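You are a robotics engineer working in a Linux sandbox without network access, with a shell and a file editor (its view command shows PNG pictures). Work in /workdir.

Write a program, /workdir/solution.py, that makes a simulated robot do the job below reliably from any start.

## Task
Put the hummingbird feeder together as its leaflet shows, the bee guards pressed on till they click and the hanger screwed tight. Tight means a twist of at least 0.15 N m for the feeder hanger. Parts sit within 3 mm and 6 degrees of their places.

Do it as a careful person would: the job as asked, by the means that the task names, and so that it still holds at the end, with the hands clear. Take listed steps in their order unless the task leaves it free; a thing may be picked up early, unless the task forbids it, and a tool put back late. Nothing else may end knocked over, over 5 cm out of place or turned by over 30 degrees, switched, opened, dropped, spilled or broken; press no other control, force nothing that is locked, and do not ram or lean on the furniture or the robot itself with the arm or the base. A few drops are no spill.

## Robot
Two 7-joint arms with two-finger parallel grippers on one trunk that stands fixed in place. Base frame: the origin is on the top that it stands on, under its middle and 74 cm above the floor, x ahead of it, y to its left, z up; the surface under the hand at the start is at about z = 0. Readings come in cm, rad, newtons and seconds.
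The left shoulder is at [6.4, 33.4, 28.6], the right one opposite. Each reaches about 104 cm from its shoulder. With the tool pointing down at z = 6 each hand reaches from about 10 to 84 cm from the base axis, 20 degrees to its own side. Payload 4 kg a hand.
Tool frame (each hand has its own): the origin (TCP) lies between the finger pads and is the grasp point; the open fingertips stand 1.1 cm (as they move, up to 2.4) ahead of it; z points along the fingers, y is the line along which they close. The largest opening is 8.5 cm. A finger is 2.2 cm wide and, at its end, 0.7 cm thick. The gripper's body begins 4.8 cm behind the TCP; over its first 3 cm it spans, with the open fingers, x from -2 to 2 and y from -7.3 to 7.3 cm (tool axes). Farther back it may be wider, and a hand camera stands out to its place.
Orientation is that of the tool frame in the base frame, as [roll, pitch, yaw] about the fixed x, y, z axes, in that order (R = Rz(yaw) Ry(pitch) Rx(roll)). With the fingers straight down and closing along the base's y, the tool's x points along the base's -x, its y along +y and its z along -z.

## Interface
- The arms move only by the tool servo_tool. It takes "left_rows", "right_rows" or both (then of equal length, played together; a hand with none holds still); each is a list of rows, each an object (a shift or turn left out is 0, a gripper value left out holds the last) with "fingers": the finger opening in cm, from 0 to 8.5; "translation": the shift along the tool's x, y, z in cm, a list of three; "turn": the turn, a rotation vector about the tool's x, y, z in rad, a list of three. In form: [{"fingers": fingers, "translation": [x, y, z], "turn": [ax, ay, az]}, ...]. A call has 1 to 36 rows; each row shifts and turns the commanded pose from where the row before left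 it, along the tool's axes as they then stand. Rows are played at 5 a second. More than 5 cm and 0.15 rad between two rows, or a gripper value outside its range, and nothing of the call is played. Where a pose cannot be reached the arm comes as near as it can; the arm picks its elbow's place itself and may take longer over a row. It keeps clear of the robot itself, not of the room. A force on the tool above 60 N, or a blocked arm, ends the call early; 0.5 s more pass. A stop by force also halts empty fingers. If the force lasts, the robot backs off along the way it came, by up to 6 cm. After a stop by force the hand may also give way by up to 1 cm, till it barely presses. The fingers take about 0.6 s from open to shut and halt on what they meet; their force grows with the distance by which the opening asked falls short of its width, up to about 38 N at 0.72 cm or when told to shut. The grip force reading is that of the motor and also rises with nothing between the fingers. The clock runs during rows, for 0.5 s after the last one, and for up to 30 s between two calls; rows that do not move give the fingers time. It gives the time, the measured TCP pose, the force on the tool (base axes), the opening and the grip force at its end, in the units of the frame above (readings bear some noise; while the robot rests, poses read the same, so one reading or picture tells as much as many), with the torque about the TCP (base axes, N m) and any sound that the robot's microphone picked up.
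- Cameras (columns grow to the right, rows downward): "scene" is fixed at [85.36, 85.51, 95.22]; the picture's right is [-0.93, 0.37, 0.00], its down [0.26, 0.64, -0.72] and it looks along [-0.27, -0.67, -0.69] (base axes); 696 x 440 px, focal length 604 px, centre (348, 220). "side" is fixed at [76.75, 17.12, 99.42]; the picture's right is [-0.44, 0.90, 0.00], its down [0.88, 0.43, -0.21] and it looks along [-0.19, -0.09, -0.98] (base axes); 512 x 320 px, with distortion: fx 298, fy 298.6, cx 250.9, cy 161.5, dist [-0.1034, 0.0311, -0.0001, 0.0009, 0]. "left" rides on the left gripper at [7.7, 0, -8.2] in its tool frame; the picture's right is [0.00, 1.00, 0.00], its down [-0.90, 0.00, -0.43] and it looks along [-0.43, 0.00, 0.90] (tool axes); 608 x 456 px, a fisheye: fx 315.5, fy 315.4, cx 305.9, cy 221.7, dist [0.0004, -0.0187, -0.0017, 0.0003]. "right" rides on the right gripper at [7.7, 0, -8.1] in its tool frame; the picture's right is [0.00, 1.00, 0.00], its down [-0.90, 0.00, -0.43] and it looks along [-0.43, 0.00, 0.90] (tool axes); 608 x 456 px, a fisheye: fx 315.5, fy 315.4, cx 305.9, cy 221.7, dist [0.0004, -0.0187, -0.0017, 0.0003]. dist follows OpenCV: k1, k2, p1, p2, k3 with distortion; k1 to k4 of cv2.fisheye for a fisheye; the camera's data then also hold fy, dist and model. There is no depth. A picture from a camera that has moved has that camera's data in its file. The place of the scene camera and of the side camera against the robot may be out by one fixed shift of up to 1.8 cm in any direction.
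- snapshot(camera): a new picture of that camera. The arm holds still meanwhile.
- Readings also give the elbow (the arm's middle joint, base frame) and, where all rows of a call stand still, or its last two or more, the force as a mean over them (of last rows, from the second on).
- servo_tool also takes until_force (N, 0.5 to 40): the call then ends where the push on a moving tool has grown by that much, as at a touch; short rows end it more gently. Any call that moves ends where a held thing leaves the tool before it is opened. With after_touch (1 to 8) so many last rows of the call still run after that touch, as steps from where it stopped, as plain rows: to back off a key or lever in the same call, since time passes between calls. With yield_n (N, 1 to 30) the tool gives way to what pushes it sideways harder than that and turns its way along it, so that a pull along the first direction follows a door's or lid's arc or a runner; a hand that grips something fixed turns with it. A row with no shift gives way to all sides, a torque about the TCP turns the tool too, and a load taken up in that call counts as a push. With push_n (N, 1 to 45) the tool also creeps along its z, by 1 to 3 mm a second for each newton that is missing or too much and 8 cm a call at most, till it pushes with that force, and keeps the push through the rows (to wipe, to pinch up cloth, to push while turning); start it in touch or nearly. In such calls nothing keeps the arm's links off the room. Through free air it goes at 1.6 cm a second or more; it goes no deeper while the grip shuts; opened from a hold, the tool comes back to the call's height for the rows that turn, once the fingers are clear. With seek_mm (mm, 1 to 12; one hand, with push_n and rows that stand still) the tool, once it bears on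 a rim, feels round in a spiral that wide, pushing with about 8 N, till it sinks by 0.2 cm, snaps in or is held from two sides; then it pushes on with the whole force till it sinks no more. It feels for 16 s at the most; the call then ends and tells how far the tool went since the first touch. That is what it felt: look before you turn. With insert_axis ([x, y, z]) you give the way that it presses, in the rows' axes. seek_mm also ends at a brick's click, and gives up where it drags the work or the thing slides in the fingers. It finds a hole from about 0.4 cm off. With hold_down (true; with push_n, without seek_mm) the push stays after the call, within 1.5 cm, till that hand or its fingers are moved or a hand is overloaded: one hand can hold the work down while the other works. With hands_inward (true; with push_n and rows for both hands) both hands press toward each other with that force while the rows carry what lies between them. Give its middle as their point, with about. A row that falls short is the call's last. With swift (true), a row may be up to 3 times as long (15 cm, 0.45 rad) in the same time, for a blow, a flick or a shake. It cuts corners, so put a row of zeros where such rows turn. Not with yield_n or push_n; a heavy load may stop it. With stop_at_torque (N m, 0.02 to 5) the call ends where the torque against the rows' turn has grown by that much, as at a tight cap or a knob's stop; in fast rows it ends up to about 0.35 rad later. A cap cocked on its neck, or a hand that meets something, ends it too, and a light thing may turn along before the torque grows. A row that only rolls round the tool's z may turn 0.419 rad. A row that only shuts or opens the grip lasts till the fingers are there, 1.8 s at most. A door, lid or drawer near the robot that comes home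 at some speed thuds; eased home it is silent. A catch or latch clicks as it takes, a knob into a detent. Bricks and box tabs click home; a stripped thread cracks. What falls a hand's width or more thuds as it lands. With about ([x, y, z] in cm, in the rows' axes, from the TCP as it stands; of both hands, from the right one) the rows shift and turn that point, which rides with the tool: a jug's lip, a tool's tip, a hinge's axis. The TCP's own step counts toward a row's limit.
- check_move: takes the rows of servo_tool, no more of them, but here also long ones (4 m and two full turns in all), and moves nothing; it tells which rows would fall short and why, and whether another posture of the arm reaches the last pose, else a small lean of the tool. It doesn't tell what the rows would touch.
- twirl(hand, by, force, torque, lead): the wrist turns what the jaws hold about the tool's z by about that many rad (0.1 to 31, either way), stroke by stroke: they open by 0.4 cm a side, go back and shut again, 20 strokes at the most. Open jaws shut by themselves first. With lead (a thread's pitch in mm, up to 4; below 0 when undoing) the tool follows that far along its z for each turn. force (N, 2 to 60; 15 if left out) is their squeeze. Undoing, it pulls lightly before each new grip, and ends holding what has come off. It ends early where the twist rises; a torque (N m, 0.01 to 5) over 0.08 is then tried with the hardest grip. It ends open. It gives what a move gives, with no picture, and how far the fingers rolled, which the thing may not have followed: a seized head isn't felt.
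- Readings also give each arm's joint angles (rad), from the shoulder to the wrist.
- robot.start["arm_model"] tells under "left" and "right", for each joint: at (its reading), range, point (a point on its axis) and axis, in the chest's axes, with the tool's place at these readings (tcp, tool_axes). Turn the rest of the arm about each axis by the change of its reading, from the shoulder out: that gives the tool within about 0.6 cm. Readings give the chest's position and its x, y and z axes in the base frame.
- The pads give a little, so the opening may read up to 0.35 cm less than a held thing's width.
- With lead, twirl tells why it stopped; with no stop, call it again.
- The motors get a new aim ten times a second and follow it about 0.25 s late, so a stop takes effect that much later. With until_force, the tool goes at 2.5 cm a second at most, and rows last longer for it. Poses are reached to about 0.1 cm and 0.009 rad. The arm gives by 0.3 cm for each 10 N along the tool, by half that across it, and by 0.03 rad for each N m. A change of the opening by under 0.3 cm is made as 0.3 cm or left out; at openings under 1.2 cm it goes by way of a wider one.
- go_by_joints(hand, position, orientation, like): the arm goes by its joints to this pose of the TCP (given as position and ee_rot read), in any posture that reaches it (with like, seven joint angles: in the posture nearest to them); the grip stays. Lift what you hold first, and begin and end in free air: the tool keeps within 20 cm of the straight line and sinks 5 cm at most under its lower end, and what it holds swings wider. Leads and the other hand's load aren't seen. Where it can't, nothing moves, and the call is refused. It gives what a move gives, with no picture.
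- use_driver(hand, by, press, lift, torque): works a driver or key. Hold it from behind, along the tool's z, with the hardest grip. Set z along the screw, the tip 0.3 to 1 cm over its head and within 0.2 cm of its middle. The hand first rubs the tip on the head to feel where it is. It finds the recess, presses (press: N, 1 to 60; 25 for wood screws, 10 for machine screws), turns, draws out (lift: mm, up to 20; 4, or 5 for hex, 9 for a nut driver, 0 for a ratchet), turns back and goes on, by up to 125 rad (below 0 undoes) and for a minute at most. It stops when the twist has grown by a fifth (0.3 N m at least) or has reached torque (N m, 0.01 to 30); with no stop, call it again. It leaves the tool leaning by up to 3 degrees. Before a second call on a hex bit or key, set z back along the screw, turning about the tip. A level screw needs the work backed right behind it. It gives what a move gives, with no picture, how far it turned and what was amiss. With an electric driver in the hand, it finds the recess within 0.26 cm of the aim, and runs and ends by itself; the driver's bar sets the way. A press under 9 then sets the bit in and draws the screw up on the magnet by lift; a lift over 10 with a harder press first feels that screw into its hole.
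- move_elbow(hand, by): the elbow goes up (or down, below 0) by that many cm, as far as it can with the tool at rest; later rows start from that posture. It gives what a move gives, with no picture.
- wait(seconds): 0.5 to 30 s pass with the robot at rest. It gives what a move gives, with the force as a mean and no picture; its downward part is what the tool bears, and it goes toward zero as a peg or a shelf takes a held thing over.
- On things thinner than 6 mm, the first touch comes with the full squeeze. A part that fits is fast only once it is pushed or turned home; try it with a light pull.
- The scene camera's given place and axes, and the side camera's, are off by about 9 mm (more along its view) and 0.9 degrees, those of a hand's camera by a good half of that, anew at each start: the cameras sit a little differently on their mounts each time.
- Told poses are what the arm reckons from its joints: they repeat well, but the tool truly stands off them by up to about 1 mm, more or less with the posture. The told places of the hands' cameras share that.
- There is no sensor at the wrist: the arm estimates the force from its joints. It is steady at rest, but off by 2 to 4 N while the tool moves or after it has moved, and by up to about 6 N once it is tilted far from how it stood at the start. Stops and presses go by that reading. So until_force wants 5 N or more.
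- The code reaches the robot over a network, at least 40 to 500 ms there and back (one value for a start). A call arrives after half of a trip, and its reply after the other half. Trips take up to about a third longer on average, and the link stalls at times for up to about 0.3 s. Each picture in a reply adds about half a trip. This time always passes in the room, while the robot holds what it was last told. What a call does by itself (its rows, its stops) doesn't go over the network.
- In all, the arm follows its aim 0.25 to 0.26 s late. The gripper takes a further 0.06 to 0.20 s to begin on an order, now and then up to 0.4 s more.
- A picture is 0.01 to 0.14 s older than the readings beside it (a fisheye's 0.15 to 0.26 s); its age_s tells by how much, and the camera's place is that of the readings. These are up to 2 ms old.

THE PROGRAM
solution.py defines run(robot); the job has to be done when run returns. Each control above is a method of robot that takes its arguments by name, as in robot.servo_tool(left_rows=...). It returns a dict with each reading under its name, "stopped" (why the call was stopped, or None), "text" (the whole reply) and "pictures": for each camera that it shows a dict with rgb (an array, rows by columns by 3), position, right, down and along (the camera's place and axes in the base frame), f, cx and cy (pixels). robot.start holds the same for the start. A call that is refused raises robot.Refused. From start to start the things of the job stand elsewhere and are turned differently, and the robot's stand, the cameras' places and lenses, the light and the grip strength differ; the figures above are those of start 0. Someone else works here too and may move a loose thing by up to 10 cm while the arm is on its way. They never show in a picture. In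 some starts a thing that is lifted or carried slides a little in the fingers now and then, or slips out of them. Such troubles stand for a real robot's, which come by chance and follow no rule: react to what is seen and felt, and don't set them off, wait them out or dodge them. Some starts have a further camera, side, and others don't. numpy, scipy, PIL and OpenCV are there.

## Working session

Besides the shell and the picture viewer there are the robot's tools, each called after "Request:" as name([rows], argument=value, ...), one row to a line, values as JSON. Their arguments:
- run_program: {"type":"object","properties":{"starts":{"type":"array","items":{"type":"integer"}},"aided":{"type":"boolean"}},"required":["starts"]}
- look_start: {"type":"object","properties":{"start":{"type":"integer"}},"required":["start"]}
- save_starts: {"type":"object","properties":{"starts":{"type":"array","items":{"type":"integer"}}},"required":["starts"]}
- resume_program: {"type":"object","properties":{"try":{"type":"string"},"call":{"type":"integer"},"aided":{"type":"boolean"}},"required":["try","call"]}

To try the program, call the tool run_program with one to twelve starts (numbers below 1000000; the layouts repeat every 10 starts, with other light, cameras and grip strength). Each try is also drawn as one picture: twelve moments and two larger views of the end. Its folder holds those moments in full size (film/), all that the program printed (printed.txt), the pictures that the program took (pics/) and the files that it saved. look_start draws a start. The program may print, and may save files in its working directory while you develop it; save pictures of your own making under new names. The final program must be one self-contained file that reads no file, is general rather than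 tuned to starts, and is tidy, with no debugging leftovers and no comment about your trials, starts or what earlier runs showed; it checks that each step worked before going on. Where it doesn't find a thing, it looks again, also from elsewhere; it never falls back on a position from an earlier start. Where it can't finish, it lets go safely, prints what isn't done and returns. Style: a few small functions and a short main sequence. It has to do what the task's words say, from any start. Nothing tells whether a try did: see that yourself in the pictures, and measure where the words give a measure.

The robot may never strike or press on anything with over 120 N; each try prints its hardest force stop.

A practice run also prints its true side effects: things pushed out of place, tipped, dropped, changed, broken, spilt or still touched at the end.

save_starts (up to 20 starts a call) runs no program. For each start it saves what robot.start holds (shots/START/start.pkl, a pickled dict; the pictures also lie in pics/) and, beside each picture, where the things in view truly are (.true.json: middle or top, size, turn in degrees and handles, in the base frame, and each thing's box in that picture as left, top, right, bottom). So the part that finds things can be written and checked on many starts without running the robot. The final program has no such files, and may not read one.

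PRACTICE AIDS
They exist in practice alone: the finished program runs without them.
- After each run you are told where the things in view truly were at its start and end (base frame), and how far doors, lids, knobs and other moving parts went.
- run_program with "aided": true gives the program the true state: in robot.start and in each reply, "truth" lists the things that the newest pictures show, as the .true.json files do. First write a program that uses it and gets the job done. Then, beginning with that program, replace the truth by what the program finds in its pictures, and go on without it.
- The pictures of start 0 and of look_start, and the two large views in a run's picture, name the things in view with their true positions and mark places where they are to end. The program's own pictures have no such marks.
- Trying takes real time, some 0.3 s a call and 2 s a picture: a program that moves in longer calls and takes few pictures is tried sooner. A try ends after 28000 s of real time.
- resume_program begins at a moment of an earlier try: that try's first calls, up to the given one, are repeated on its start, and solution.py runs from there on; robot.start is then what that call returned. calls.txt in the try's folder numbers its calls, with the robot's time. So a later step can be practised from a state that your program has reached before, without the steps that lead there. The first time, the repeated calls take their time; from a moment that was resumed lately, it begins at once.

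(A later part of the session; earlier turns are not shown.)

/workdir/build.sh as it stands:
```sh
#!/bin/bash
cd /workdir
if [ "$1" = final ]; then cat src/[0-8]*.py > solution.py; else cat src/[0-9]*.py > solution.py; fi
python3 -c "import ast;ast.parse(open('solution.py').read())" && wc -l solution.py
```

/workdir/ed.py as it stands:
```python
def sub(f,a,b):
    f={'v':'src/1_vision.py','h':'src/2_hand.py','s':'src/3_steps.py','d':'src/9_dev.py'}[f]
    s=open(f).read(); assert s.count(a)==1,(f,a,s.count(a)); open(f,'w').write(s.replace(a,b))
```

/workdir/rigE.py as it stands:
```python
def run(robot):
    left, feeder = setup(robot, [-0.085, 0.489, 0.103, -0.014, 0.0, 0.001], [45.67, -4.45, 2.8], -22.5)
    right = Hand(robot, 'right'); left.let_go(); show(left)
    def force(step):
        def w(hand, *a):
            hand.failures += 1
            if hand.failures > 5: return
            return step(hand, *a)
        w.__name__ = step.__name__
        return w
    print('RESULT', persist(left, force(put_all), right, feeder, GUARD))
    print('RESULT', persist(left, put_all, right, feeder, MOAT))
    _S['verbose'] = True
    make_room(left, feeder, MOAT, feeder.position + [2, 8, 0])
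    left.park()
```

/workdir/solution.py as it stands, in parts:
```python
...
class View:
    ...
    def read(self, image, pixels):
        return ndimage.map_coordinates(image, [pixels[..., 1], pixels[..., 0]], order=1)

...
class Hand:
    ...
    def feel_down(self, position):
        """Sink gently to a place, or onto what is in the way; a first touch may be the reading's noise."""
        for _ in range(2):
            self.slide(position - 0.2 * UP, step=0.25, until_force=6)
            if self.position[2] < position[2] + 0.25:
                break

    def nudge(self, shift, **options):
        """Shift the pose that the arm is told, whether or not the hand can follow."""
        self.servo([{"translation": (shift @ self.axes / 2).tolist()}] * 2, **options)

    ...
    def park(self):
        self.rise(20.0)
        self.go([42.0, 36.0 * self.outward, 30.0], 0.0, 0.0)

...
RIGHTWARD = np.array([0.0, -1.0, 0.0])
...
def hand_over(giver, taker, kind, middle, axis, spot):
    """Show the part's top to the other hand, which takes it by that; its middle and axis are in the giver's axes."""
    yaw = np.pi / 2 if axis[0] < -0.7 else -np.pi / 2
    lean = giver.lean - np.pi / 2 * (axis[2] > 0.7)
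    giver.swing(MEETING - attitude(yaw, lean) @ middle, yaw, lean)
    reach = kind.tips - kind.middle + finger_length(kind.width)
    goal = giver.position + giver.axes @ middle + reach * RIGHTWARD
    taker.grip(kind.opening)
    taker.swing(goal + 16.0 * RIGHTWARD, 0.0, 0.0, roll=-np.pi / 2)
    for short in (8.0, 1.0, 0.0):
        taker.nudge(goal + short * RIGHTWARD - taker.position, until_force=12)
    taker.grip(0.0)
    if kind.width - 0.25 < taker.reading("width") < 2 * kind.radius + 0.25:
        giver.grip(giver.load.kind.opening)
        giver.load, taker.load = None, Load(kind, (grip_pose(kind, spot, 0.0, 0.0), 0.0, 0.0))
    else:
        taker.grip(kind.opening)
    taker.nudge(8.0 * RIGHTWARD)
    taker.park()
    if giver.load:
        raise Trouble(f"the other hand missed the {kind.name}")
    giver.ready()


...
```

```bash
cd /workdir && grep -v "agree\|seated" runs/036_start44/log.txt | cut -c1-190 | sed -n 3,32p; grep -n "left the tool" runs/031_start40/log.txt | cut -c1-200
```

```text
== 815.2 put_all [R F bee guard]
  . inspect [L F] -> v2 [45.68 -4.43  2.8 ] spoke -22.5 share 0.97 TRUE [45.7, -4.5] z2.8 yaw 68.0 tilt 0
  . inspect [L F] -> v6 [45.7  -4.42  2.8 ] spoke -22.5 share 0.97 TRUE [45.7, -4.5] z2.8 yaw 68.0 tilt 0
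  . inspect [L F] -> v7 [50.01 -9.88  2.8 ] spoke -22.5 share 0.99 TRUE [50.0, -9.9] z2.8 yaw 68.0 tilt 0
  . make_room [L F cover [40.04  1.38 -0.  ]] -> None 
  . examine [[v11 v12 v13] bee guard [40.05  1.33  0.  ]] -> [[40.13  1.43  0.7 ] [0.5  0.87 0.  ]]  TRUE [40.1, 1.4] z-0.2 yaw 148.0 tilt 90
  . best_grip [L bee guard [[39.55  0.44  0.  ]] [1.05] [0.00 0.30 -0.30] arr] -> [[39.55  0.44  0.  ] 1.05 0.00] 
  . best_grip [R bee guard many [0.00] [0.00] arr] -> [[53. 15.  0.] 0.00 0.00] 
    > 932.4 r [ 46.99 -20.23  29.88] F [ 1.8 -0.2 -1.8] T [ 0.16  0.31 -0.01] w 0.0 E [ 21. -46.  65.] stopped in row 5 (right hand): the held thing left the tool; the commanded pose is now 
  ! hand_over [L R bee guard [1.11 0.02 1.96] [ 1. -0.  0.] [53. 15.  0.]] the right hand was stopped: stopped in row 5 (right hand): the held thing left the tool; the commanded pose is now 
  . after let_go v14 [('guard', [57.9, 0.9, 0.7], 90)]
  ! set_upright [L R bee guard [40.05  1.33  0.  ] arr] the right hand was stopped: stopped in row 5 (right hand): the held thing left the tool; the commanded pose is now the measured one
put_all: the right hand was stopped: stopped in row 5 (right hand): the held thing left the tool; the commanded pose is now the measured one
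  . after let_go v15 [('guard', [57.9, 0.9, 0.7], 90)]
  . inspect [L F] -> v16 [50.01 -9.88  2.8 ] spoke -22.5 share 0.97 TRUE [50.0, -9.9] z2.8 yaw 68.0 tilt 0
  . examine [[v21 v22 v23] bee guard [58.04  1.    0.  ]] -> [[57.95  0.97  0.7 ] [-0. -1.  0.]]  TRUE [57.9, 0.9] z-0.2 yaw 1.0 tilt 90
  . best_grip [L bee guard [[57.95  2.12  0.  ]] [1.57] [0.00 0.30 -0.30] arr] -> [[57.95  2.12  0.  ] 1.57 0.30] 
  . best_grip [R bee guard many [0.00] [0.00] arr] -> [[53. 15.  0.] 0.00 0.00] 
  . hand_over [L R bee guard [-0.85  0.02  2.59] [-0.95  0.    0.3 ] [53. 15.  0.]] -> None 
  . after let_go v24 []
  . examine [[v25 v26 v27] bee guard [53. 15.  0.]] -> [[53.02 14.99  0.74] [0. 0. 1.]]  TRUE [53.0, 14.9] z0.0 yaw 16.0 tilt 0
  . set_upright [L R bee guard [58.04  1.    0.  ] arr] -> [53.02 14.99  0.  ] 
  . measure [v28 bee guard [53.02 14.99 -0.  ]] -> [[53.01 15.   -0.  ] 0.00] share 0.81 TRUE [53.0, 14.9] z0.0 yaw 16.0 tilt 0
  . best_grip [L bee guard [[53.01 15.   -0.  ]] arr [0.00 -0.25 0.25 -0.40 0.40] arr] -> [[53.01 15.   -0.  ] 0.00 0.00] 
  . measure [v29 bee guard [53.01 15.   -0.  ]] -> [[52.98 15.   -0.  ] 0.00] share 0.99 TRUE [53.0, 14.9] z0.0 yaw 16.0 tilt 0
  . measure [v30 bee guard [52.99 15.   -0.  ]] -> [[53.04 15.08 -0.  ] 0.00] share 0.82 TRUE [53.0, 15.0] z0.0 yaw 16.0 tilt 0
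  . check_hold [L v30 0.35] -> None off [ 0.05 -0.08  2.84] turn 0.00 w 1.4
  . measure [v31 bee guard [ 50.05 -14.61   7.99]] -> [[ 50.02 -14.64   7.99] 0.00] share 0.74 TRUE [50.0, -14.7] z8.0 yaw 16.0 tilt 0
  . check_hold [L v31 0.20] -> None off [ 0.02 -0.05  2.84] turn 0.00 w 1.4
  . post_dot v31 [ 51.97 -14.63   5.8 ] [ 0.05 -0.04]
208:    > 1332.5 r [53.01 14.95 11.72] F [ 0.4 -0.5  0.2] T [ 0.12 -0.09  0.11] w 0.0 E [ 35. -10.  48.] stopped in row 4 (right hand): the held thing left the tool; the commanded pose is now the meas
```

```bash
cd /workdir && grep -h "^    >.*left the tool" runs/0*/log.txt | cut -c1-60 | sort -u | head -40; grep -H "not in the fingers" runs/0[123]*/log.txt | grep "  !" | cut -c1-120 | head
```

```text
    > 1332.5 r [53.01 14.95 11.72] F [ 0.4 -0.5  0.2] T [ 0.
    > 349.0 l [65.91  5.1  13.99] F [0.3 1.8 2.2] T [-0.1  -
    > 358.7 l [54.47  9.65 14.61] F [-2.  -0.3  0. ] T [-0.0
    > 413.8 l [46.75 18.02 19.54] F [ 1.2 -1.6 -0.6] T [ 0.5
    > 451.3 l [46.35 11.21 14.79] F [-1.  -0.6 -1.5] T [ 0.1
    > 488.1 l [40.11 14.61 15.  ] F [ 0.7 -0.5  0. ] T [ 0.2
    > 549.6 l [47.02 18.17 13.97] F [ 1.1 -1.5  0. ] T [0.46
    > 738.1 l [39.41  3.77 14.75] F [1.7 0.8 0.1] T [-0.18  
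    > 76.8 r [ 50.2  -31.04  15.69] F [-1.1  0.  -1.7] T [ 0
    > 790.7 l [40.72 25.63 18.54] F [0.6 0.9 1.2] T [-0.07  
    > 792.2 l [55.39 27.41 14.68] F [ 1.  -2.4 -2.6] T [0.23
    > 80.1 r [ 47.33 -29.87  10.18] F [-1.9  0.9 -1.3] T [-0
    > 918.1 l [47.59 17.55  6.1 ] F [-0.1  1.  -2.1] T [-0.1
    > 932.4 r [ 46.99 -20.23  29.88] F [ 1.8 -0.2 -1.8] T [ 
```

```bash
cd /workdir && python3 - <<'EOF'
exec(open('ed.py').read())
sub('s', '''    taker.nudge(8.0 * RIGHTWARD)
    taker.park()
''', '''    for _ in range(2):
        taker.nudge(8.0 * RIGHTWARD)
''')
EOF
./build.sh && cat rig.py rigE.py | grep -v "MOAT" >> solution.py; tail -5 solution.py
```

```text
1078 solution.py
        w.__name__ = step.__name__
        return w
    print('RESULT', persist(left, force(put_all), right, feeder, GUARD))
    _S['verbose'] = True
    left.park()
```

```bash
cd /workdir && ./build.sh && cat rig.py >> solution.py && grep -v "MOAT" rigE.py | sed 's/hand.failures += 1$/hand.failures += 1; _S["verbose"] = True/' >> solution.py
```

```text
1078 solution.py
```

Request:
resume_program(try="035_start44", call=599, aided=true)

```text
start 44: the program ran to its end; ended at 1012 s after 128 calls; force stops 0; side effects: none; picture: runs/037_start44/film.png
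truly, at the start (base frame, cm): nectar basin middle [45.6, -4.7, 3.4], turned 98.0 degrees; feeder cover middle [47.5, -29.9, 1.5], turned 62.0 degrees; feeder flower middle [59.6, 7.7, 0.5], turned 115.0 degrees; feeder flower middle [59.1, 14.5, 0.5], turned 116.0 degrees; feeder flower middle [50.2, 8.6, 0.5], turned 130.0 degrees; feeder flower middle [48.6, 15.9, 0.5], turned 126.0 degrees; ant moat middle [55.4, 27.4, 0.9], turned 122.0 degrees; bee guard middle [42.8, 6.4, 0.8], turned 78.0 degrees; bee guard middle [39.7, 12.6, 0.8], turned 109.0 degrees; bee guard middle [31.8, 9.8, 0.8], turned 117.0 degrees; bee guard middle [36.0, 9.9, 0.8], turned 75.0 degrees; feeder hanger middle [32.6, 21.3, 5.3], turned 90.0 degrees; feeder leaflet middle [17.3, 4.8, 13.3], turned 86.0 degrees
truly, at the end (base frame, cm): nectar basin middle [50.0, -10.0, 3.4], turned 97.0 degrees; feeder cover middle [50.0, -10.1, 4.3], turned 67.0 degrees; feeder flower middle [45.2, -12.0, 4.5], turned 139.0 degrees; feeder flower middle [48.1, -5.3, 4.5], turned 138.0 degrees; feeder flower middle [54.8, -8.1, 4.5], turned 140.0 degrees; feeder flower middle [51.9, -15.0, 4.5], turned 138.0 degrees; ant moat middle [55.4, 27.4, 0.9], turned 122.0 degrees; bee guard middle [48.0, -5.3, 5.6], turned 78.0 degrees; bee guard middle [51.9, -15.0, 5.6], turned -76.0 degrees; bee guard middle [54.8, -8.1, 5.6], turned 115.0 degrees; bee guard middle [45.2, -12.0, 5.6], turned 74.0 degrees; feeder hanger middle [32.6, 21.3, 5.3], turned 90.0 degrees; pulp cup middle [32.0, -56.2, 3.5], turned 90.0 degrees; juice cup middle [34.5, -66.8, 3.5], turned 90.0 degrees; juicer auger middle [15.5, -55.8, 3.5], turned 90.0 degrees; feeder leaflet middle [17.3, 4.8, 13.3], turned 86.0 degrees
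WORLD  [('lower', [40.9, -6.5, 4.5], 0), ('lower', [43.7, 0.3, 4.5], 0), ('lower', [50.5, -2.5, 4.5], 0), ('lower', [47.6, -9.3, 4.5], 0), (' moat', [55.4, 27.4, 0.9], 0), ('guard', [43.7, 0.3, 5.6], 0), ('guard', [40.1, 1.4, 0.7], 90), ('guard', [50.5, -2.5, 5.6], 0), ('guard', [40.9, -6.5, 5.6], 0), ('anger', [32.6, 21.3, 5.3], 0)]
RESULT True
```

```bash
cd /workdir && ./build.sh; rm -rf src_v4; cp -r src src_v4
```

```text
1078 solution.py
```

Request:
run_program(starts=[53,54,55,56,57,58,59,60,61,62,63,64], aided=true)

```text
start 53: the program ran to its end; ended at 841 s after 641 calls; force stops 0; side effects: none; picture: runs/038_start53/film.png
truly, at the start (base frame, cm): nectar basin middle [46.9, -4.2, 3.4], turned 98.0 degrees; feeder cover middle [50.9, -29.6, 1.5], turned 99.0 degrees; feeder flower middle [59.1, 5.9, 0.5], turned 99.0 degrees; feeder flower middle [64.8, 12.3, 0.5], turned 110.0 degrees; feeder flower middle [48.2, 9.6, 0.5], turned 134.0 degrees; feeder flower middle [54.9, 13.0, 0.5], turned 121.0 degrees; ant moat middle [48.7, 25.1, 0.9], turned 123.0 degrees; bee guard middle [53.3, 7.3, 0.8], turned 70.0 degrees; bee guard middle [40.5, 14.9, 0.8], turned 109.0 degrees; bee guard middle [35.4, 14.1, 0.8], turned 123.0 degrees; bee guard middle [35.5, 6.7, 0.8], turned 73.0 degrees; feeder hanger middle [34.7, 27.6, 5.3], turned 90.0 degrees; feeder leaflet middle [21.3, -2.1, 13.3], turned 91.0 degrees
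truly, at the end (base frame, cm): nectar basin middle [46.8, -4.2, 3.4], turned 80.0 degrees; feeder cover middle [46.7, -4.2, 4.3], turned 80.0 degrees; feeder flower middle [42.5, -7.2, 4.5], turned 84.0 degrees; feeder flower middle [49.8, -8.4, 4.5], turned 79.0 degrees; feeder flower middle [51.0, -1.1, 4.5], turned 81.0 degrees; feeder flower middle [43.7, 0.1, 4.5], turned 78.0 degrees; ant moat middle [46.7, -4.3, 6.0], turned 104.0 degrees; bee guard middle [43.7, 0.1, 5.5], turned 52.0 degrees; bee guard middle [51.0, -1.1, 5.5], turned 89.0 degrees; bee guard middle [49.7, -8.4, 5.5], turned 104.0 degrees; bee guard middle [42.5, -7.2, 5.5], turned 53.0 degrees; feeder hanger middle [46.8, -4.2, 10.9], turned 58.0 degrees; pulp cup middle [32.0, -56.2, 3.5], turned 90.0 degrees; juice cup middle [34.5, -66.8, 3.5], turned 90.0 degrees; juicer auger middle [15.5, -55.8, 3.5], turned 90.0 degrees; feeder leaflet middle [21.3, -2.1, 13.3], turned 91.0 degrees
press_guard: a bee guard did not click
The feeder is put together.

start 54: the program ran to its end; ended at 1069 s after 680 calls; force stops 0; side effects: none; picture: runs/038_start54/film.png
truly, at the start (base frame, cm): nectar basin middle [45.6, -4.7, 3.4], turned 98.0 degrees; feeder cover middle [47.5, -29.9, 1.5], turned 62.0 degrees; feeder flower middle [59.5, 7.7, 0.5], turned 115.0 degrees; feeder flower middle [59.1, 14.5, 0.5], turned 116.0 degrees; feeder flower middle [50.2, 8.6, 0.5], turned 130.0 degrees; feeder flower middle [48.6, 15.9, 0.5], turned 126.0 degrees; ant moat middle [55.4, 27.4, 0.9], turned 122.0 degrees; bee guard middle [42.8, 6.5, 0.8], turned 78.0 degrees; bee guard middle [39.7, 12.6, 0.8], turned 109.0 degrees; bee guard middle [31.7, 9.8, 0.8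], turned 117.0 degrees; bee guard middle [36.0, 9.9, 0.8], turned 75.0 degrees; feeder hanger middle [32.6, 21.3, 5.3], turned 90.0 degrees; feeder leaflet middle [17.3, 4.8, 13.3], turned 86.0 degrees
truly, at the end (base frame, cm): nectar basin middle [46.0, -4.2, 3.4], turned 92.0 degrees; feeder cover middle [46.1, -4.2, 4.3], turned 56.0 degrees; feeder flower middle [41.0, -5.2, 4.5], turned 126.0 degrees; feeder flower middle [47.1, -9.3, 4.5], turned 127.0 degrees; feeder flower middle [45.0, 0.9, 4.5], turned 129.0 degrees; feeder flower middle [51.2, -3.2, 4.5], turned 130.0 degrees; ant moat middle [46.0, -4.2, 6.0], turned 115.0 degrees; bee guard middle [51.2, -3.1, 5.5], turned 73.0 degrees; bee guard middle [45.1, 0.9, 5.5], turned 103.0 degrees; bee guard middle [47.1, -9.3, 5.5], turned 110.0 degrees; bee guard middle [41.0, -5.2, 5.5], turned 66.0 degrees; feeder hanger middle [46.0, -4.2, 10.9], turned 71.0 degrees; pulp cup middle [32.0, -56.2, 3.5], turned 90.0 degrees; juice cup middle [34.5, -66.8, 3.5], turned 90.0 degrees; juicer auger middle [15.5, -55.8, 3.5], turned 90.0 degrees; feeder leaflet middle [17.3, 4.8, 13.3], turned 86.0 degrees
put_all: the flower is not where it was
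The feeder is put together.

start 55: the program ran to its end; ended at 830 s after 649 calls; force stops 0; side effects: none; picture: runs/038_start55/film.png
truly, at the start (base frame, cm): nectar basin middle [47.9, -4.2, 3.4], turned 61.0 degrees; feeder cover middle [45.6, -31.2, 1.5], turned 119.0 degrees; feeder flower middle [56.2, 10.0, 0.5], turned 83.0 degrees; feeder flower middle [58.6, 21.5, 0.5], turned 112.0 degrees; feeder flower middle [46.2, 10.8, 0.5], turned 128.0 degrees; feeder flower middle [46.0, 17.9, 0.5], turned 127.0 degrees; ant moat middle [48.5, 26.0, 0.9], turned 113.0 degrees; bee guard middle [40.1, 9.7, 0.8], turned 105.0 degrees; bee guard middle [37.8, 21.5, 0.8], turned 109.0 degrees; bee guard middle [33.5, 5.6, 0.8], turned 68.0 degrees; bee guard middle [32.4, 11.5, 0.8], turned 106.0 degrees; feeder hanger middle [40.8, 30.6, 5.3], turned 74.0 degrees; feeder leaflet middle [17.7, -0.8, 13.3], turned 96.0 degrees
truly, at the end (base frame, cm): nectar basin middle [48.1, -4.0, 3.4], turned 19.0 degrees; feeder cover middle [48.1, -4.0, 4.3], turned 76.0 degrees; feeder flower middle [43.7, -6.8, 4.5], turned 76.0 degrees; feeder flower middle [50.8, -8.4, 4.5], turned 77.0 degrees; feeder flower middle [52.5, -1.3, 4.5], turned 77.0 degrees; feeder flower middle [45.3, 0.4, 4.5], turned 79.0 degrees; ant moat middle [48.1, -4.0, 6.0], turned 70.0 degrees; bee guard middle [50.8, -8.5, 5.5], turned 62.0 degrees; bee guard middle [52.5, -1.3, 5.5], turned 67.0 degrees; bee guard middle [45.4, 0.4, 5.5], turned 26.0 degrees; bee guard middle [43.6, -6.7, 5.5], turned 65.0 degrees; feeder hanger middle [48.1, -4.0, 10.9], turned 17.0 degrees; pulp cup middle [32.0, -56.2, 3.5], turned 90.0 degrees; juice cup middle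 [34.5, -66.8, 3.5], turned 90.0 degrees; juicer auger middle [15.5, -55.8, 3.5], turned 90.0 degrees
The feeder is put together.

start 56: the program ran to its end; ended at 986 s after 680 calls; force stops 0; side effects: none; picture: runs/038_start56/film.png
truly, at the start (base frame, cm): nectar basin middle [45.7, -3.2, 3.4], turned 90.0 degrees; feeder cover middle [50.3, -31.0, 1.5], turned 124.0 degrees; feeder flower middle [64.8, 1.4, 0.5], turned 115.0 degrees; feeder flower middle [63.5, 18.3, 0.5], turned 111.0 degrees; feeder flower middle [56.0, 11.6, 0.5], turned 131.0 degrees; feeder flower middle [54.4, 20.5, 0.5], turned 141.0 degrees; ant moat middle [47.9, 28.4, 0.9], turned 81.0 degrees; bee guard middle [34.3, 3.7, 0.8], turned 66.0 degrees; bee guard middle [43.2, 19.2, 0.8], turned 118.0 degrees; bee guard middle [35.9, 10.5, 0.8], turned 82.0 degrees; bee guard middle [47.2, 11.4, 0.8], turned 58.0 degrees; feeder hanger middle [40.8, 25.7, 5.3], turned 77.0 degrees; feeder leaflet middle [16.2, 3.8, 13.3], turned 88.0 degrees
truly, at the end (base frame, cm): nectar basin middle [46.1, -2.9, 3.4], turned 74.0 degrees; feeder cover middle [46.1, -2.9, 4.3], turned 107.0 degrees; feeder flower middle [43.6, -7.6, 4.5], turned 107.0 degrees; feeder flower middle [50.6, -5.4, 4.5], turned 106.0 degrees; feeder flower middle [41.5, -0.6, 4.5], turned 111.0 degrees; feeder flower middle [48.5, 1.6, 4.5], turned 112.0 degrees; ant moat middle [46.1, -3.0, 6.0], turned 64.0 degrees; bee guard middle [43.7, -7.6, 5.5], turned 49.0 degrees; bee guard middle [50.7, -5.3, 5.5], turned 97.0 degrees; bee guard middle [41.4, -0.5, 5.5], turned 65.0 degrees; bee guard middle [48.5, 1.7, 5.5], turned 42.0 degrees; feeder hanger middle [46.1, -2.9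, 10.9], turned 37.0 degrees; pulp cup middle [32.0, -56.2, 3.5], turned 90.0 degrees; juice cup middle [34.5, -66.8, 3.5], turned 90.0 degrees; juicer auger middle [15.5, -55.8, 3.5], turned 90.0 degrees
put_all: the bee guard is not where it was
The feeder is put together.

start 57: the program ran to its end; ended at 813 s after 630 calls; force stops 0; side effects: none; picture: runs/038_start57/film.png
truly, at the start (base frame, cm): nectar basin middle [45.5, -5.8, 3.4], turned 68.0 degrees; feeder cover middle [53.4, -28.8, 1.5], turned 87.0 degrees; feeder flower middle [65.9, 5.0, 0.5], turned 104.0 degrees; feeder flower middle [59.1, 17.9, 0.5], turned 122.0 degrees; feeder flower middle [57.4, 9.6, 0.5], turned 155.0 degrees; feeder flower middle [46.9, 14.5, 0.5], turned 127.0 degrees; ant moat middle [50.0, 31.0, 0.9], turned 80.0 degrees; bee guard middle [41.0, 9.5, 0.8], turned 94.0 degrees; bee guard middle [48.1, 6.6, 0.8], turned 88.0 degrees; bee guard middle [36.6, 9.9, 0.8], turned 88.0 degrees; bee guard middle [40.6, 17.3, 0.8], turned 93.0 degrees; feeder hanger middle [39.5, 21.9, 5.3], turned 78.0 degrees; feeder leaflet middle [20.1, 0.2, 13.3], turned 91.0 degrees
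truly, at the end (base frame, cm): nectar basin middle [45.5, -5.7, 3.4], turned 41.0 degrees; feeder cover middle [45.4, -5.7, 4.3], turned 62.0 degrees; feeder flower middle [40.5, -7.1, 4.5], turned 63.0 degrees; feeder flower middle [46.9, -10.6, 4.5], turned 131.0 degrees; feeder flower middle [43.9, -0.7, 4.5], turned 130.0 degrees; feeder flower middle [50.4, -4.2, 4.5], turned 134.0 degrees; ant moat middle [45.4, -5.7, 6.0], turned 53.0 degrees; bee guard middle [40.5, -7.1, 5.5], turned 69.0 degrees; bee guard middle [44.0, -0.7, 5.5], turned 64.0 degrees; bee guard middle [46.9, -10.6, 5.5], turned 63.0 degrees; bee guard middle [50.4, -4.2, 5.5], turned 69.0 degrees; feeder hanger middle [45.5, -5.7, 10.9], turned 39.0 degrees; pulp cup middle [32.0, -56.2, 3.5], turned 90.0 degrees; juice cup middle [34.5, -66.8, 3.5], turned 90.0 degrees; juicer auger middle [15.5, -55.8, 3.5], turned 90.0 degrees
The feeder is put together.

start 58: the program ran to its end; ended at 761 s after 627 calls; force stops 0; side effects: none; picture: runs/038_start58/film.png
truly, at the start (base frame, cm): nectar basin middle [47.8, -5.4, 3.4], turned 122.0 degrees; feeder cover middle [44.7, -29.9, 1.5], turned 106.0 degrees; feeder flower middle [55.8, 10.5, 0.5], turned 89.0 degrees; feeder flower middle [54.4, 17.9, 0.5], turned 115.0 degrees; feeder flower middle [47.8, 10.9, 0.5], turned 123.0 degrees; feeder flower middle [46.9, 19.5, 0.5], turned 132.0 degrees; ant moat middle [63.3, 16.2, 0.9], turned 66.0 degrees; bee guard middle [42.3, 13.1, 0.8], turned 115.0 degrees; bee guard middle [33.3, 14.3, 0.8], turned 64.0 degrees; bee guard middle [34.0, -1.1, 0.8], turned 97.0 degrees; bee guard middle [31.3, 20.0, 0.8], turned 66.0 degrees; feeder hanger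 middle [41.4, 26.8, 5.3], turned 123.0 degrees; feeder leaflet middle [19.6, -6.3, 13.3], turned 93.0 degrees
truly, at the end (base frame, cm): nectar basin middle [47.9, -5.5, 3.4], turned 108.0 degrees; feeder cover middle [47.9, -5.5, 4.3], turned 92.0 degrees; feeder flower middle [51.6, -9.1, 4.5], turned 91.0 degrees; feeder flower middle [44.3, -9.2, 4.5], turned 92.0 degrees; feeder flower middle [51.4, -1.7, 4.5], turned 91.0 degrees; feeder flower middle [44.1, -1.9, 4.5], turned 94.0 degrees; ant moat middle [48.0, -5.5, 6.0], turned 51.0 degrees; bee guard middle [51.4, -1.7, 5.5], turned 101.0 degrees; bee guard middle [51.6, -9.0, 5.5], turned 50.0 degrees; bee guard middle [44.3, -9.2, 5.5], turned 83.0 degrees; bee guard middle [44.1, -1.9, 5.5], turned 52.0 degrees; feeder hanger middle [47.9, -5.5, 10.9], turned 95.0 degrees; pulp cup middle [32.0, -56.2, 3.5], turned 90.0 degrees; juice cup middle [34.5, -66.8, 3.5], turned 90.0 degrees; feeder leaflet middle [19.6, -6.3, 13.3], turned 93.0 degrees; juicer auger middle [15.5, -55.8, 3.5], turned 90.0 degrees
The feeder is put together.

start 59: the program ran to its end; ended at 830 s after 649 calls; force stops 0; side effects: none; picture: runs/038_start59/film.png
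truly, at the start (base frame, cm): nectar basin middle [49.8, -5.3, 3.4], turned 98.0 degrees; feeder cover middle [53.3, -27.8, 1.5], turned 104.0 degrees; feeder flower middle [56.3, 11.2, 0.5], turned 81.0 degrees; feeder flower middle [64.8, 6.0, 0.5], turned 99.0 degrees; feeder flower middle [49.3, 9.7, 0.5], turned 129.0 degrees; feeder flower middle [47.6, 17.5, 0.5], turned 150.0 degrees; ant moat middle [50.9, 29.4, 0.9], turned 114.0 degrees; bee guard middle [43.0, 7.3, 0.8], turned 112.0 degrees; bee guard middle [42.9, 19.5, 0.8], turned 89.0 degrees; bee guard middle [36.5, 8.5, 0.8], turned 121.0 degrees; bee guard middle [37.6, 20.2, 0.8], turned 85.0 degrees; feeder hanger middle [29.0, 24.6, 5.3], turned 74.0 degrees; feeder leaflet middle [20.5, -3.6, 13.3], turned 82.0 degrees
truly, at the end (base frame, cm): nectar basin middle [50.1, -4.6, 3.4], turned 92.0 degrees; feeder cover middle [50.1, -4.5, 4.3], turned 99.0 degrees; feeder flower middle [47.0, -8.7, 4.5], turned 99.0 degrees; feeder flower middle [54.3, -7.6, 4.5], turned 98.0 degrees; feeder flower middle [53.2, -0.3, 4.5], turned 102.0 degrees; feeder flower middle [46.0, -1.4, 4.5], turned 173.0 degrees; ant moat middle [50.1, -4.7, 6.0], turned 107.0 degrees; bee guard middle [47.1, -8.7, 5.5], turned 106.0 degrees; bee guard middle [54.4, -7.6, 5.5], turned 84.0 degrees; bee guard middle [53.2, -0.3, 5.5], turned 112.0 degrees; bee guard middle [45.9, -1.5, 5.5], turned 59.0 degrees; feeder hanger middle [50.1, -4.6, 10.9], turned 54.0 degrees; pulp cup middle [32.0, -56.2, 3.5], turned 90.0 degrees; juice cup middle [34.5, -66.8, 3.5], turned 90.0 degrees; juicer auger middle [15.5, -55.8, 3.5], turned 90.0 degrees; feeder leaflet middle [20.5, -3.6, 13.3], turned 82.0 degrees
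The feeder is put together.

start 60: the program ran to its end; ended at 778 s after 629 calls; force stops 0; side effects: none; picture: runs/038_start60/film.png
truly, at the start (base frame, cm): nectar basin middle [48.4, -3.8, 3.4], turned 78.0 degrees; feeder cover middle [52.0, -30.0, 1.5], turned 67.0 degrees; feeder flower middle [61.4, 9.2, 0.5], turned 98.0 degrees; feeder flower middle [54.7, 10.4, 0.5], turned 92.0 degrees; feeder flower middle [47.1, 9.4, 0.5], turned 144.0 degrees; feeder flower middle [48.3, 19.5, 0.5], turned 160.0 degrees; ant moat middle [57.2, 28.9, 0.9], turned 92.0 degrees; bee guard middle [37.3, 3.4, 0.8], turned 86.0 degrees; bee guard middle [39.9, 22.0, 0.8], turned 94.0 degrees; bee guard middle [35.8, 13.3, 0.8], turned 87.0 degrees; bee guard middle [39.1, 14.6, 0.8], turned 77.0 degrees; feeder hanger middle [40.1, 28.3, 5.3], turned 86.0 degrees; feeder leaflet middle [21.2, 2.6, 13.3], turned 96.0 degrees
truly, at the end (base frame, cm): nectar basin middle [48.4, -3.4, 3.4], turned 67.0 degrees; feeder cover middle [48.3, -3.4, 4.3], turned 55.0 degrees; feeder flower middle [49.3, -8.5, 4.5], turned 52.0 degrees; feeder flower middle [43.2, -4.3, 4.5], turned 57.0 degrees; feeder flower middle [47.4, 1.7, 4.5], turned 129.0 degrees; feeder flower middle [53.4, -2.5, 4.5], turned 129.0 degrees; ant moat middle [48.4, -3.5, 6.0], turned 81.0 degrees; bee guard middle [47.4, 1.7, 5.5], turned 75.0 degrees; bee guard middle [43.2, -4.3, 5.5], turned 83.0 degrees; bee guard middle [49.3, -8.5, 5.5], turned 76.0 degrees; bee guard middle [53.5, -2.4, 5.5], turned 66.0 degrees; feeder hanger middle [48.4, -3.4, 10.9], turned 59.0 degrees; pulp cup middle [32.0, -56.2, 3.5], turned 90.0 degrees; juice cup middle [34.5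, -66.8, 3.5], turned 90.0 degrees; juicer auger middle [15.5, -55.8, 3.5], turned 90.0 degrees; feeder leaflet middle [21.2, 2.6, 13.3], turned 96.0 degrees
The feeder is put together.

start 61: the program ran to its end; ended at 945 s after 729 calls; force stops 0; side effects: none; picture: runs/038_start61/film.png
truly, at the start (base frame, cm): nectar basin middle [41.9, -7.2, 3.4], turned 82.0 degrees; feeder cover middle [45.3, -33.5, 1.5], turned 91.0 degrees; feeder flower middle [56.2, -1.2, 0.5], turned 89.0 degrees; feeder flower middle [59.0, 8.7, 0.5], turned 125.0 degrees; feeder flower middle [51.5, 8.4, 0.5], turned 107.0 degrees; feeder flower middle [45.4, 6.5, 0.5], turned 171.0 degrees; ant moat middle [46.2, 30.0, 0.9], turned 97.0 degrees; bee guard middle [34.3, 5.5, 0.8], turned 127.0 degrees; bee guard middle [48.4, 21.6, 0.8], turned 91.0 degrees; bee guard middle [39.2, 3.5, 0.8], turned 81.0 degrees; bee guard middle [35.9, 15.6, 0.8], turned 86.0 degrees; feeder hanger middle [36.9, 22.0, 5.3], turned 124.0 degrees; feeder leaflet middle [18.5, -3.2, 13.3], turned 94.0 degrees
truly, at the end (base frame, cm): nectar basin middle [43.1, -11.0, 3.4], turned 76.0 degrees; feeder cover middle [43.1, -11.0, 4.3], turned 84.0 degrees; feeder flower middle [39.9, -7.0, 4.5], turned 85.0 degrees; feeder flower middle [46.4, -15.0, 4.5], turned 83.0 degrees; feeder flower middle [39.1, -14.2, 4.5], turned 81.0 degrees; feeder flower middle [47.1, -7.8, 4.5], turned 154.0 degrees; ant moat middle [43.1, -11.0, 6.0], turned 90.0 degrees; bee guard middle [39.8, -6.9, 5.5], turned 120.0 degrees; bee guard middle [46.4, -15.0, 5.5], turned 112.0 degrees; bee guard middle [47.2, -7.7, 5.5], turned 74.0 degrees; bee guard middle [39.1, -14.3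, 5.5], turned 78.0 degrees; feeder hanger middle [43.1, -11.0, 10.9], turned 109.0 degrees; pulp cup middle [32.0, -56.2, 3.5], turned 90.0 degrees; juice cup middle [34.5, -66.8, 3.5], turned 90.0 degrees; juicer auger middle [15.5, -55.8, 3.5], turned 90.0 degrees
put_all: the bee guard is not where it was
The feeder is put together.

start 62: the program ran to its end; ended at 1425 s after 822 calls; force stops 0; side effects: none; picture: runs/038_start62/film.png
truly, at the start (base frame, cm): nectar basin middle [45.4, -2.8, 3.4], turned 98.0 degrees; feeder cover middle [43.0, -29.5, 1.5], turned 79.0 degrees; feeder flower middle [61.0, 1.0, 0.5], turned 63.0 degrees; feeder flower middle [58.5, 12.7, 0.5], turned 137.0 degrees; feeder flower middle [50.7, 10.9, 0.5], turned 113.0 degrees; feeder flower middle [47.3, 17.8, 0.5], turned 154.0 degrees; ant moat middle [59.1, 26.4, 0.9], turned 81.0 degrees; bee guard middle [44.9, 8.5, 0.8], turned 119.0 degrees; bee guard middle [41.0, 16.0, 0.8], turned 112.0 degrees; bee guard middle [37.7, 12.2, 0.8], turned 95.0 degrees; bee guard middle [35.2, 20.0, 0.8], turned 109.0 degrees; feeder hanger middle [42.8, 30.3, 5.3], turned 112.0 degrees; pulp cup middle [32.0, -56.2, 3.5], turned 90.0 degrees; juice cup middle [34.5, -66.8, 3.5], turned 90.0 degrees; feeder leaflet middle [22.6, 6.3, 13.3], turned 89.0 degrees
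truly, at the end (base frame, cm): nectar basin middle [45.5, -2.8, 3.4], turned 94.0 degrees; feeder cover middle [45.5, -2.7, 4.3], turned 76.0 degrees; feeder flower middle [50.0, -0.1, 4.5], turned 78.0 degrees; feeder flower middle [42.8, 1.7, 4.5], turned 150.0 degrees; feeder flower middle [48.1, -7.1, 4.5], turned 74.0 degrees; feeder flower middle [41.1, -5.3, 4.5], turned 147.0 degrees; ant moat middle [45.5, -2.8, 6.0], turned 77.0 degrees; bee guard middle [41.0, -5.4, 5.5], turned 115.0 degrees; bee guard middle [49.9, -0.1, 5.5], turned 109.0 degrees; bee guard middle [42.8, 1.7, 5.5], turned 92.0 degrees; bee guard middle [48.1, -7.2, 5.5], turned 105.0 degrees; feeder hanger middle [45.5, -2.8, 10.9], turned 95.0 degrees; pulp cup middle [32.0, -56.2, 3.5], turned 90.0 degrees; feeder leaflet middle [22.6, 6.3, 13.3], turned 89.0 degrees; juice cup middle [34.5, -66.8, 3.5], turned 90.0 degrees; juicer auger middle [15.5, -55.8, 3.5], turned 90.0 degrees
put_all: the flower is not where it was
put_all: the flower has shifted in the fingers
put_all: the bee guard has shifted in the fingers
The feeder is put together.

start 63: the program ran to its end; ended at 875 s after 710 calls; force stops 1, the hardest at 60 N; side effects: none; picture: runs/038_start63/film.png
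truly, at the start (base frame, cm): nectar basin middle [46.9, -4.2, 3.4], turned 98.0 degrees; feeder cover middle [50.9, -29.6, 1.5], turned 99.0 degrees; feeder flower middle [59.1, 5.9, 0.5], turned 99.0 degrees; feeder flower middle [64.8, 12.3, 0.5], turned 110.0 degrees; feeder flower middle [48.2, 9.6, 0.5], turned 134.0 degrees; feeder flower middle [54.9, 13.0, 0.5], turned 121.0 degrees; ant moat middle [48.7, 25.1, 0.9], turned 123.0 degrees; bee guard middle [53.3, 7.3, 0.8], turned 70.0 degrees; bee guard middle [40.5, 14.9, 0.8], turned 109.0 degrees; bee guard middle [35.4, 14.1, 0.8], turned 123.0 degrees; bee guard middle [35.5, 6.7, 0.8], turned 73.0 degrees; feeder hanger middle [34.7, 27.6, 5.3], turned 90.0 degrees; feeder leaflet middle [21.3, -2.1, 13.3], turned 91.0 degrees
truly, at the end (base frame, cm): nectar basin middle [46.1, -4.6, 3.4], turned 32.0 degrees; feeder cover middle [46.1, -4.6, 4.3], turned 35.0 degrees; feeder flower middle [40.9, -3.6, 4.5], turned 36.0 degrees; feeder flower middle [45.1, -9.7, 4.5], turned 40.0 degrees; feeder flower middle [51.2, -5.5, 4.5], turned 21.0 degrees; feeder flower middle [47.0, 0.6, 4.5], turned 42.0 degrees; ant moat middle [46.1, -4.7, 6.1], turned 76.0 degrees; bee guard middle [45.2, -9.7, 5.5], turned 7.0 degrees; bee guard middle [51.2, -5.4, 5.5], turned 45.0 degrees; bee guard middle [41.0, -3.7, 5.5], turned 59.0 degrees; bee guard middle [46.9, 0.6, 5.5], turned 8.0 degrees; feeder hanger middle [46.1, -4.6, 10.9], turned 46.0 degrees; pulp cup middle [32.0, -56.2, 3.5], turned 90.0 degrees; juice cup middle [34.5, -66.8, 3.5], turned 90.0 degrees; juicer auger middle [15.5, -55.8, 3.5], turned 90.0 degrees; feeder leaflet middle [21.3, -2.1, 13.3], turned 91.0 degrees
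put_all: the bee guard is not where it was
The feeder is put together.

start 64: the program ran to its end; ended at 1069 s after 722 calls; force stops 0; side effects: none; picture: runs/038_start64/film.png
truly, at the start (base frame, cm): nectar basin middle [45.6, -4.7, 3.4], turned 98.0 degrees; feeder cover middle [47.5, -29.9, 1.5], turned 62.0 degrees; feeder flower middle [59.6, 7.7, 0.5], turned 115.0 degrees; feeder flower middle [59.1, 14.5, 0.5], turned 116.0 degrees; feeder flower middle [50.2, 8.6, 0.5], turned 130.0 degrees; feeder flower middle [48.6, 15.9, 0.5], turned 126.0 degrees; ant moat middle [55.4, 27.4, 0.9], turned 122.0 degrees; bee guard middle [42.8, 6.4, 0.8], turned 78.0 degrees; bee guard middle [39.7, 12.6, 0.8], turned 109.0 degrees; bee guard middle [31.8, 9.8, 0.8], turned 117.0 degrees; bee guard middle [36.0, 9.9, 0.8], turned 75.0 degrees; feeder hanger middle [32.6, 21.3, 5.3], turned 90.0 degrees; feeder leaflet middle [17.3, 4.8, 13.3], turned 86.0 degrees
truly, at the end (base frame, cm): nectar basin middle [45.7, -4.5, 3.4], turned 91.0 degrees; feeder cover middle [45.6, -4.5, 4.3], turned 56.0 degrees; feeder flower middle [46.6, -9.6, 4.5], turned 130.0 degrees; feeder flower middle [40.6, -5.5, 4.5], turned 127.0 degrees; feeder flower middle [44.7, 0.5, 4.5], turned 128.0 degrees; feeder flower middle [50.7, -3.5, 4.5], turned 129.0 degrees; ant moat middle [45.7, -4.5, 6.0], turned 112.0 degrees; bee guard middle [50.7, -3.5, 5.5], turned 69.0 degrees; bee guard middle [44.6, 0.6, 5.5], turned 99.0 degrees; bee guard middle [40.5, -5.5, 5.5], turned 100.0 degrees; bee guard middle [46.6, -9.6, 5.5], turned 64.0 degrees; feeder hanger middle [45.7, -4.5, 10.9], turned 66.0 degrees; pulp cup middle [32.0, -56.2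, 3.5], turned 90.0 degrees; juice cup middle [34.5, -66.8, 3.5], turned 90.0 degrees; juicer auger middle [15.5, -55.8, 3.5], turned 90.0 degrees; feeder leaflet middle [17.3, 4.8, 13.3], turned 86.0 degrees
put_all: the bee guard is not where it was
The feeder is put together.
```

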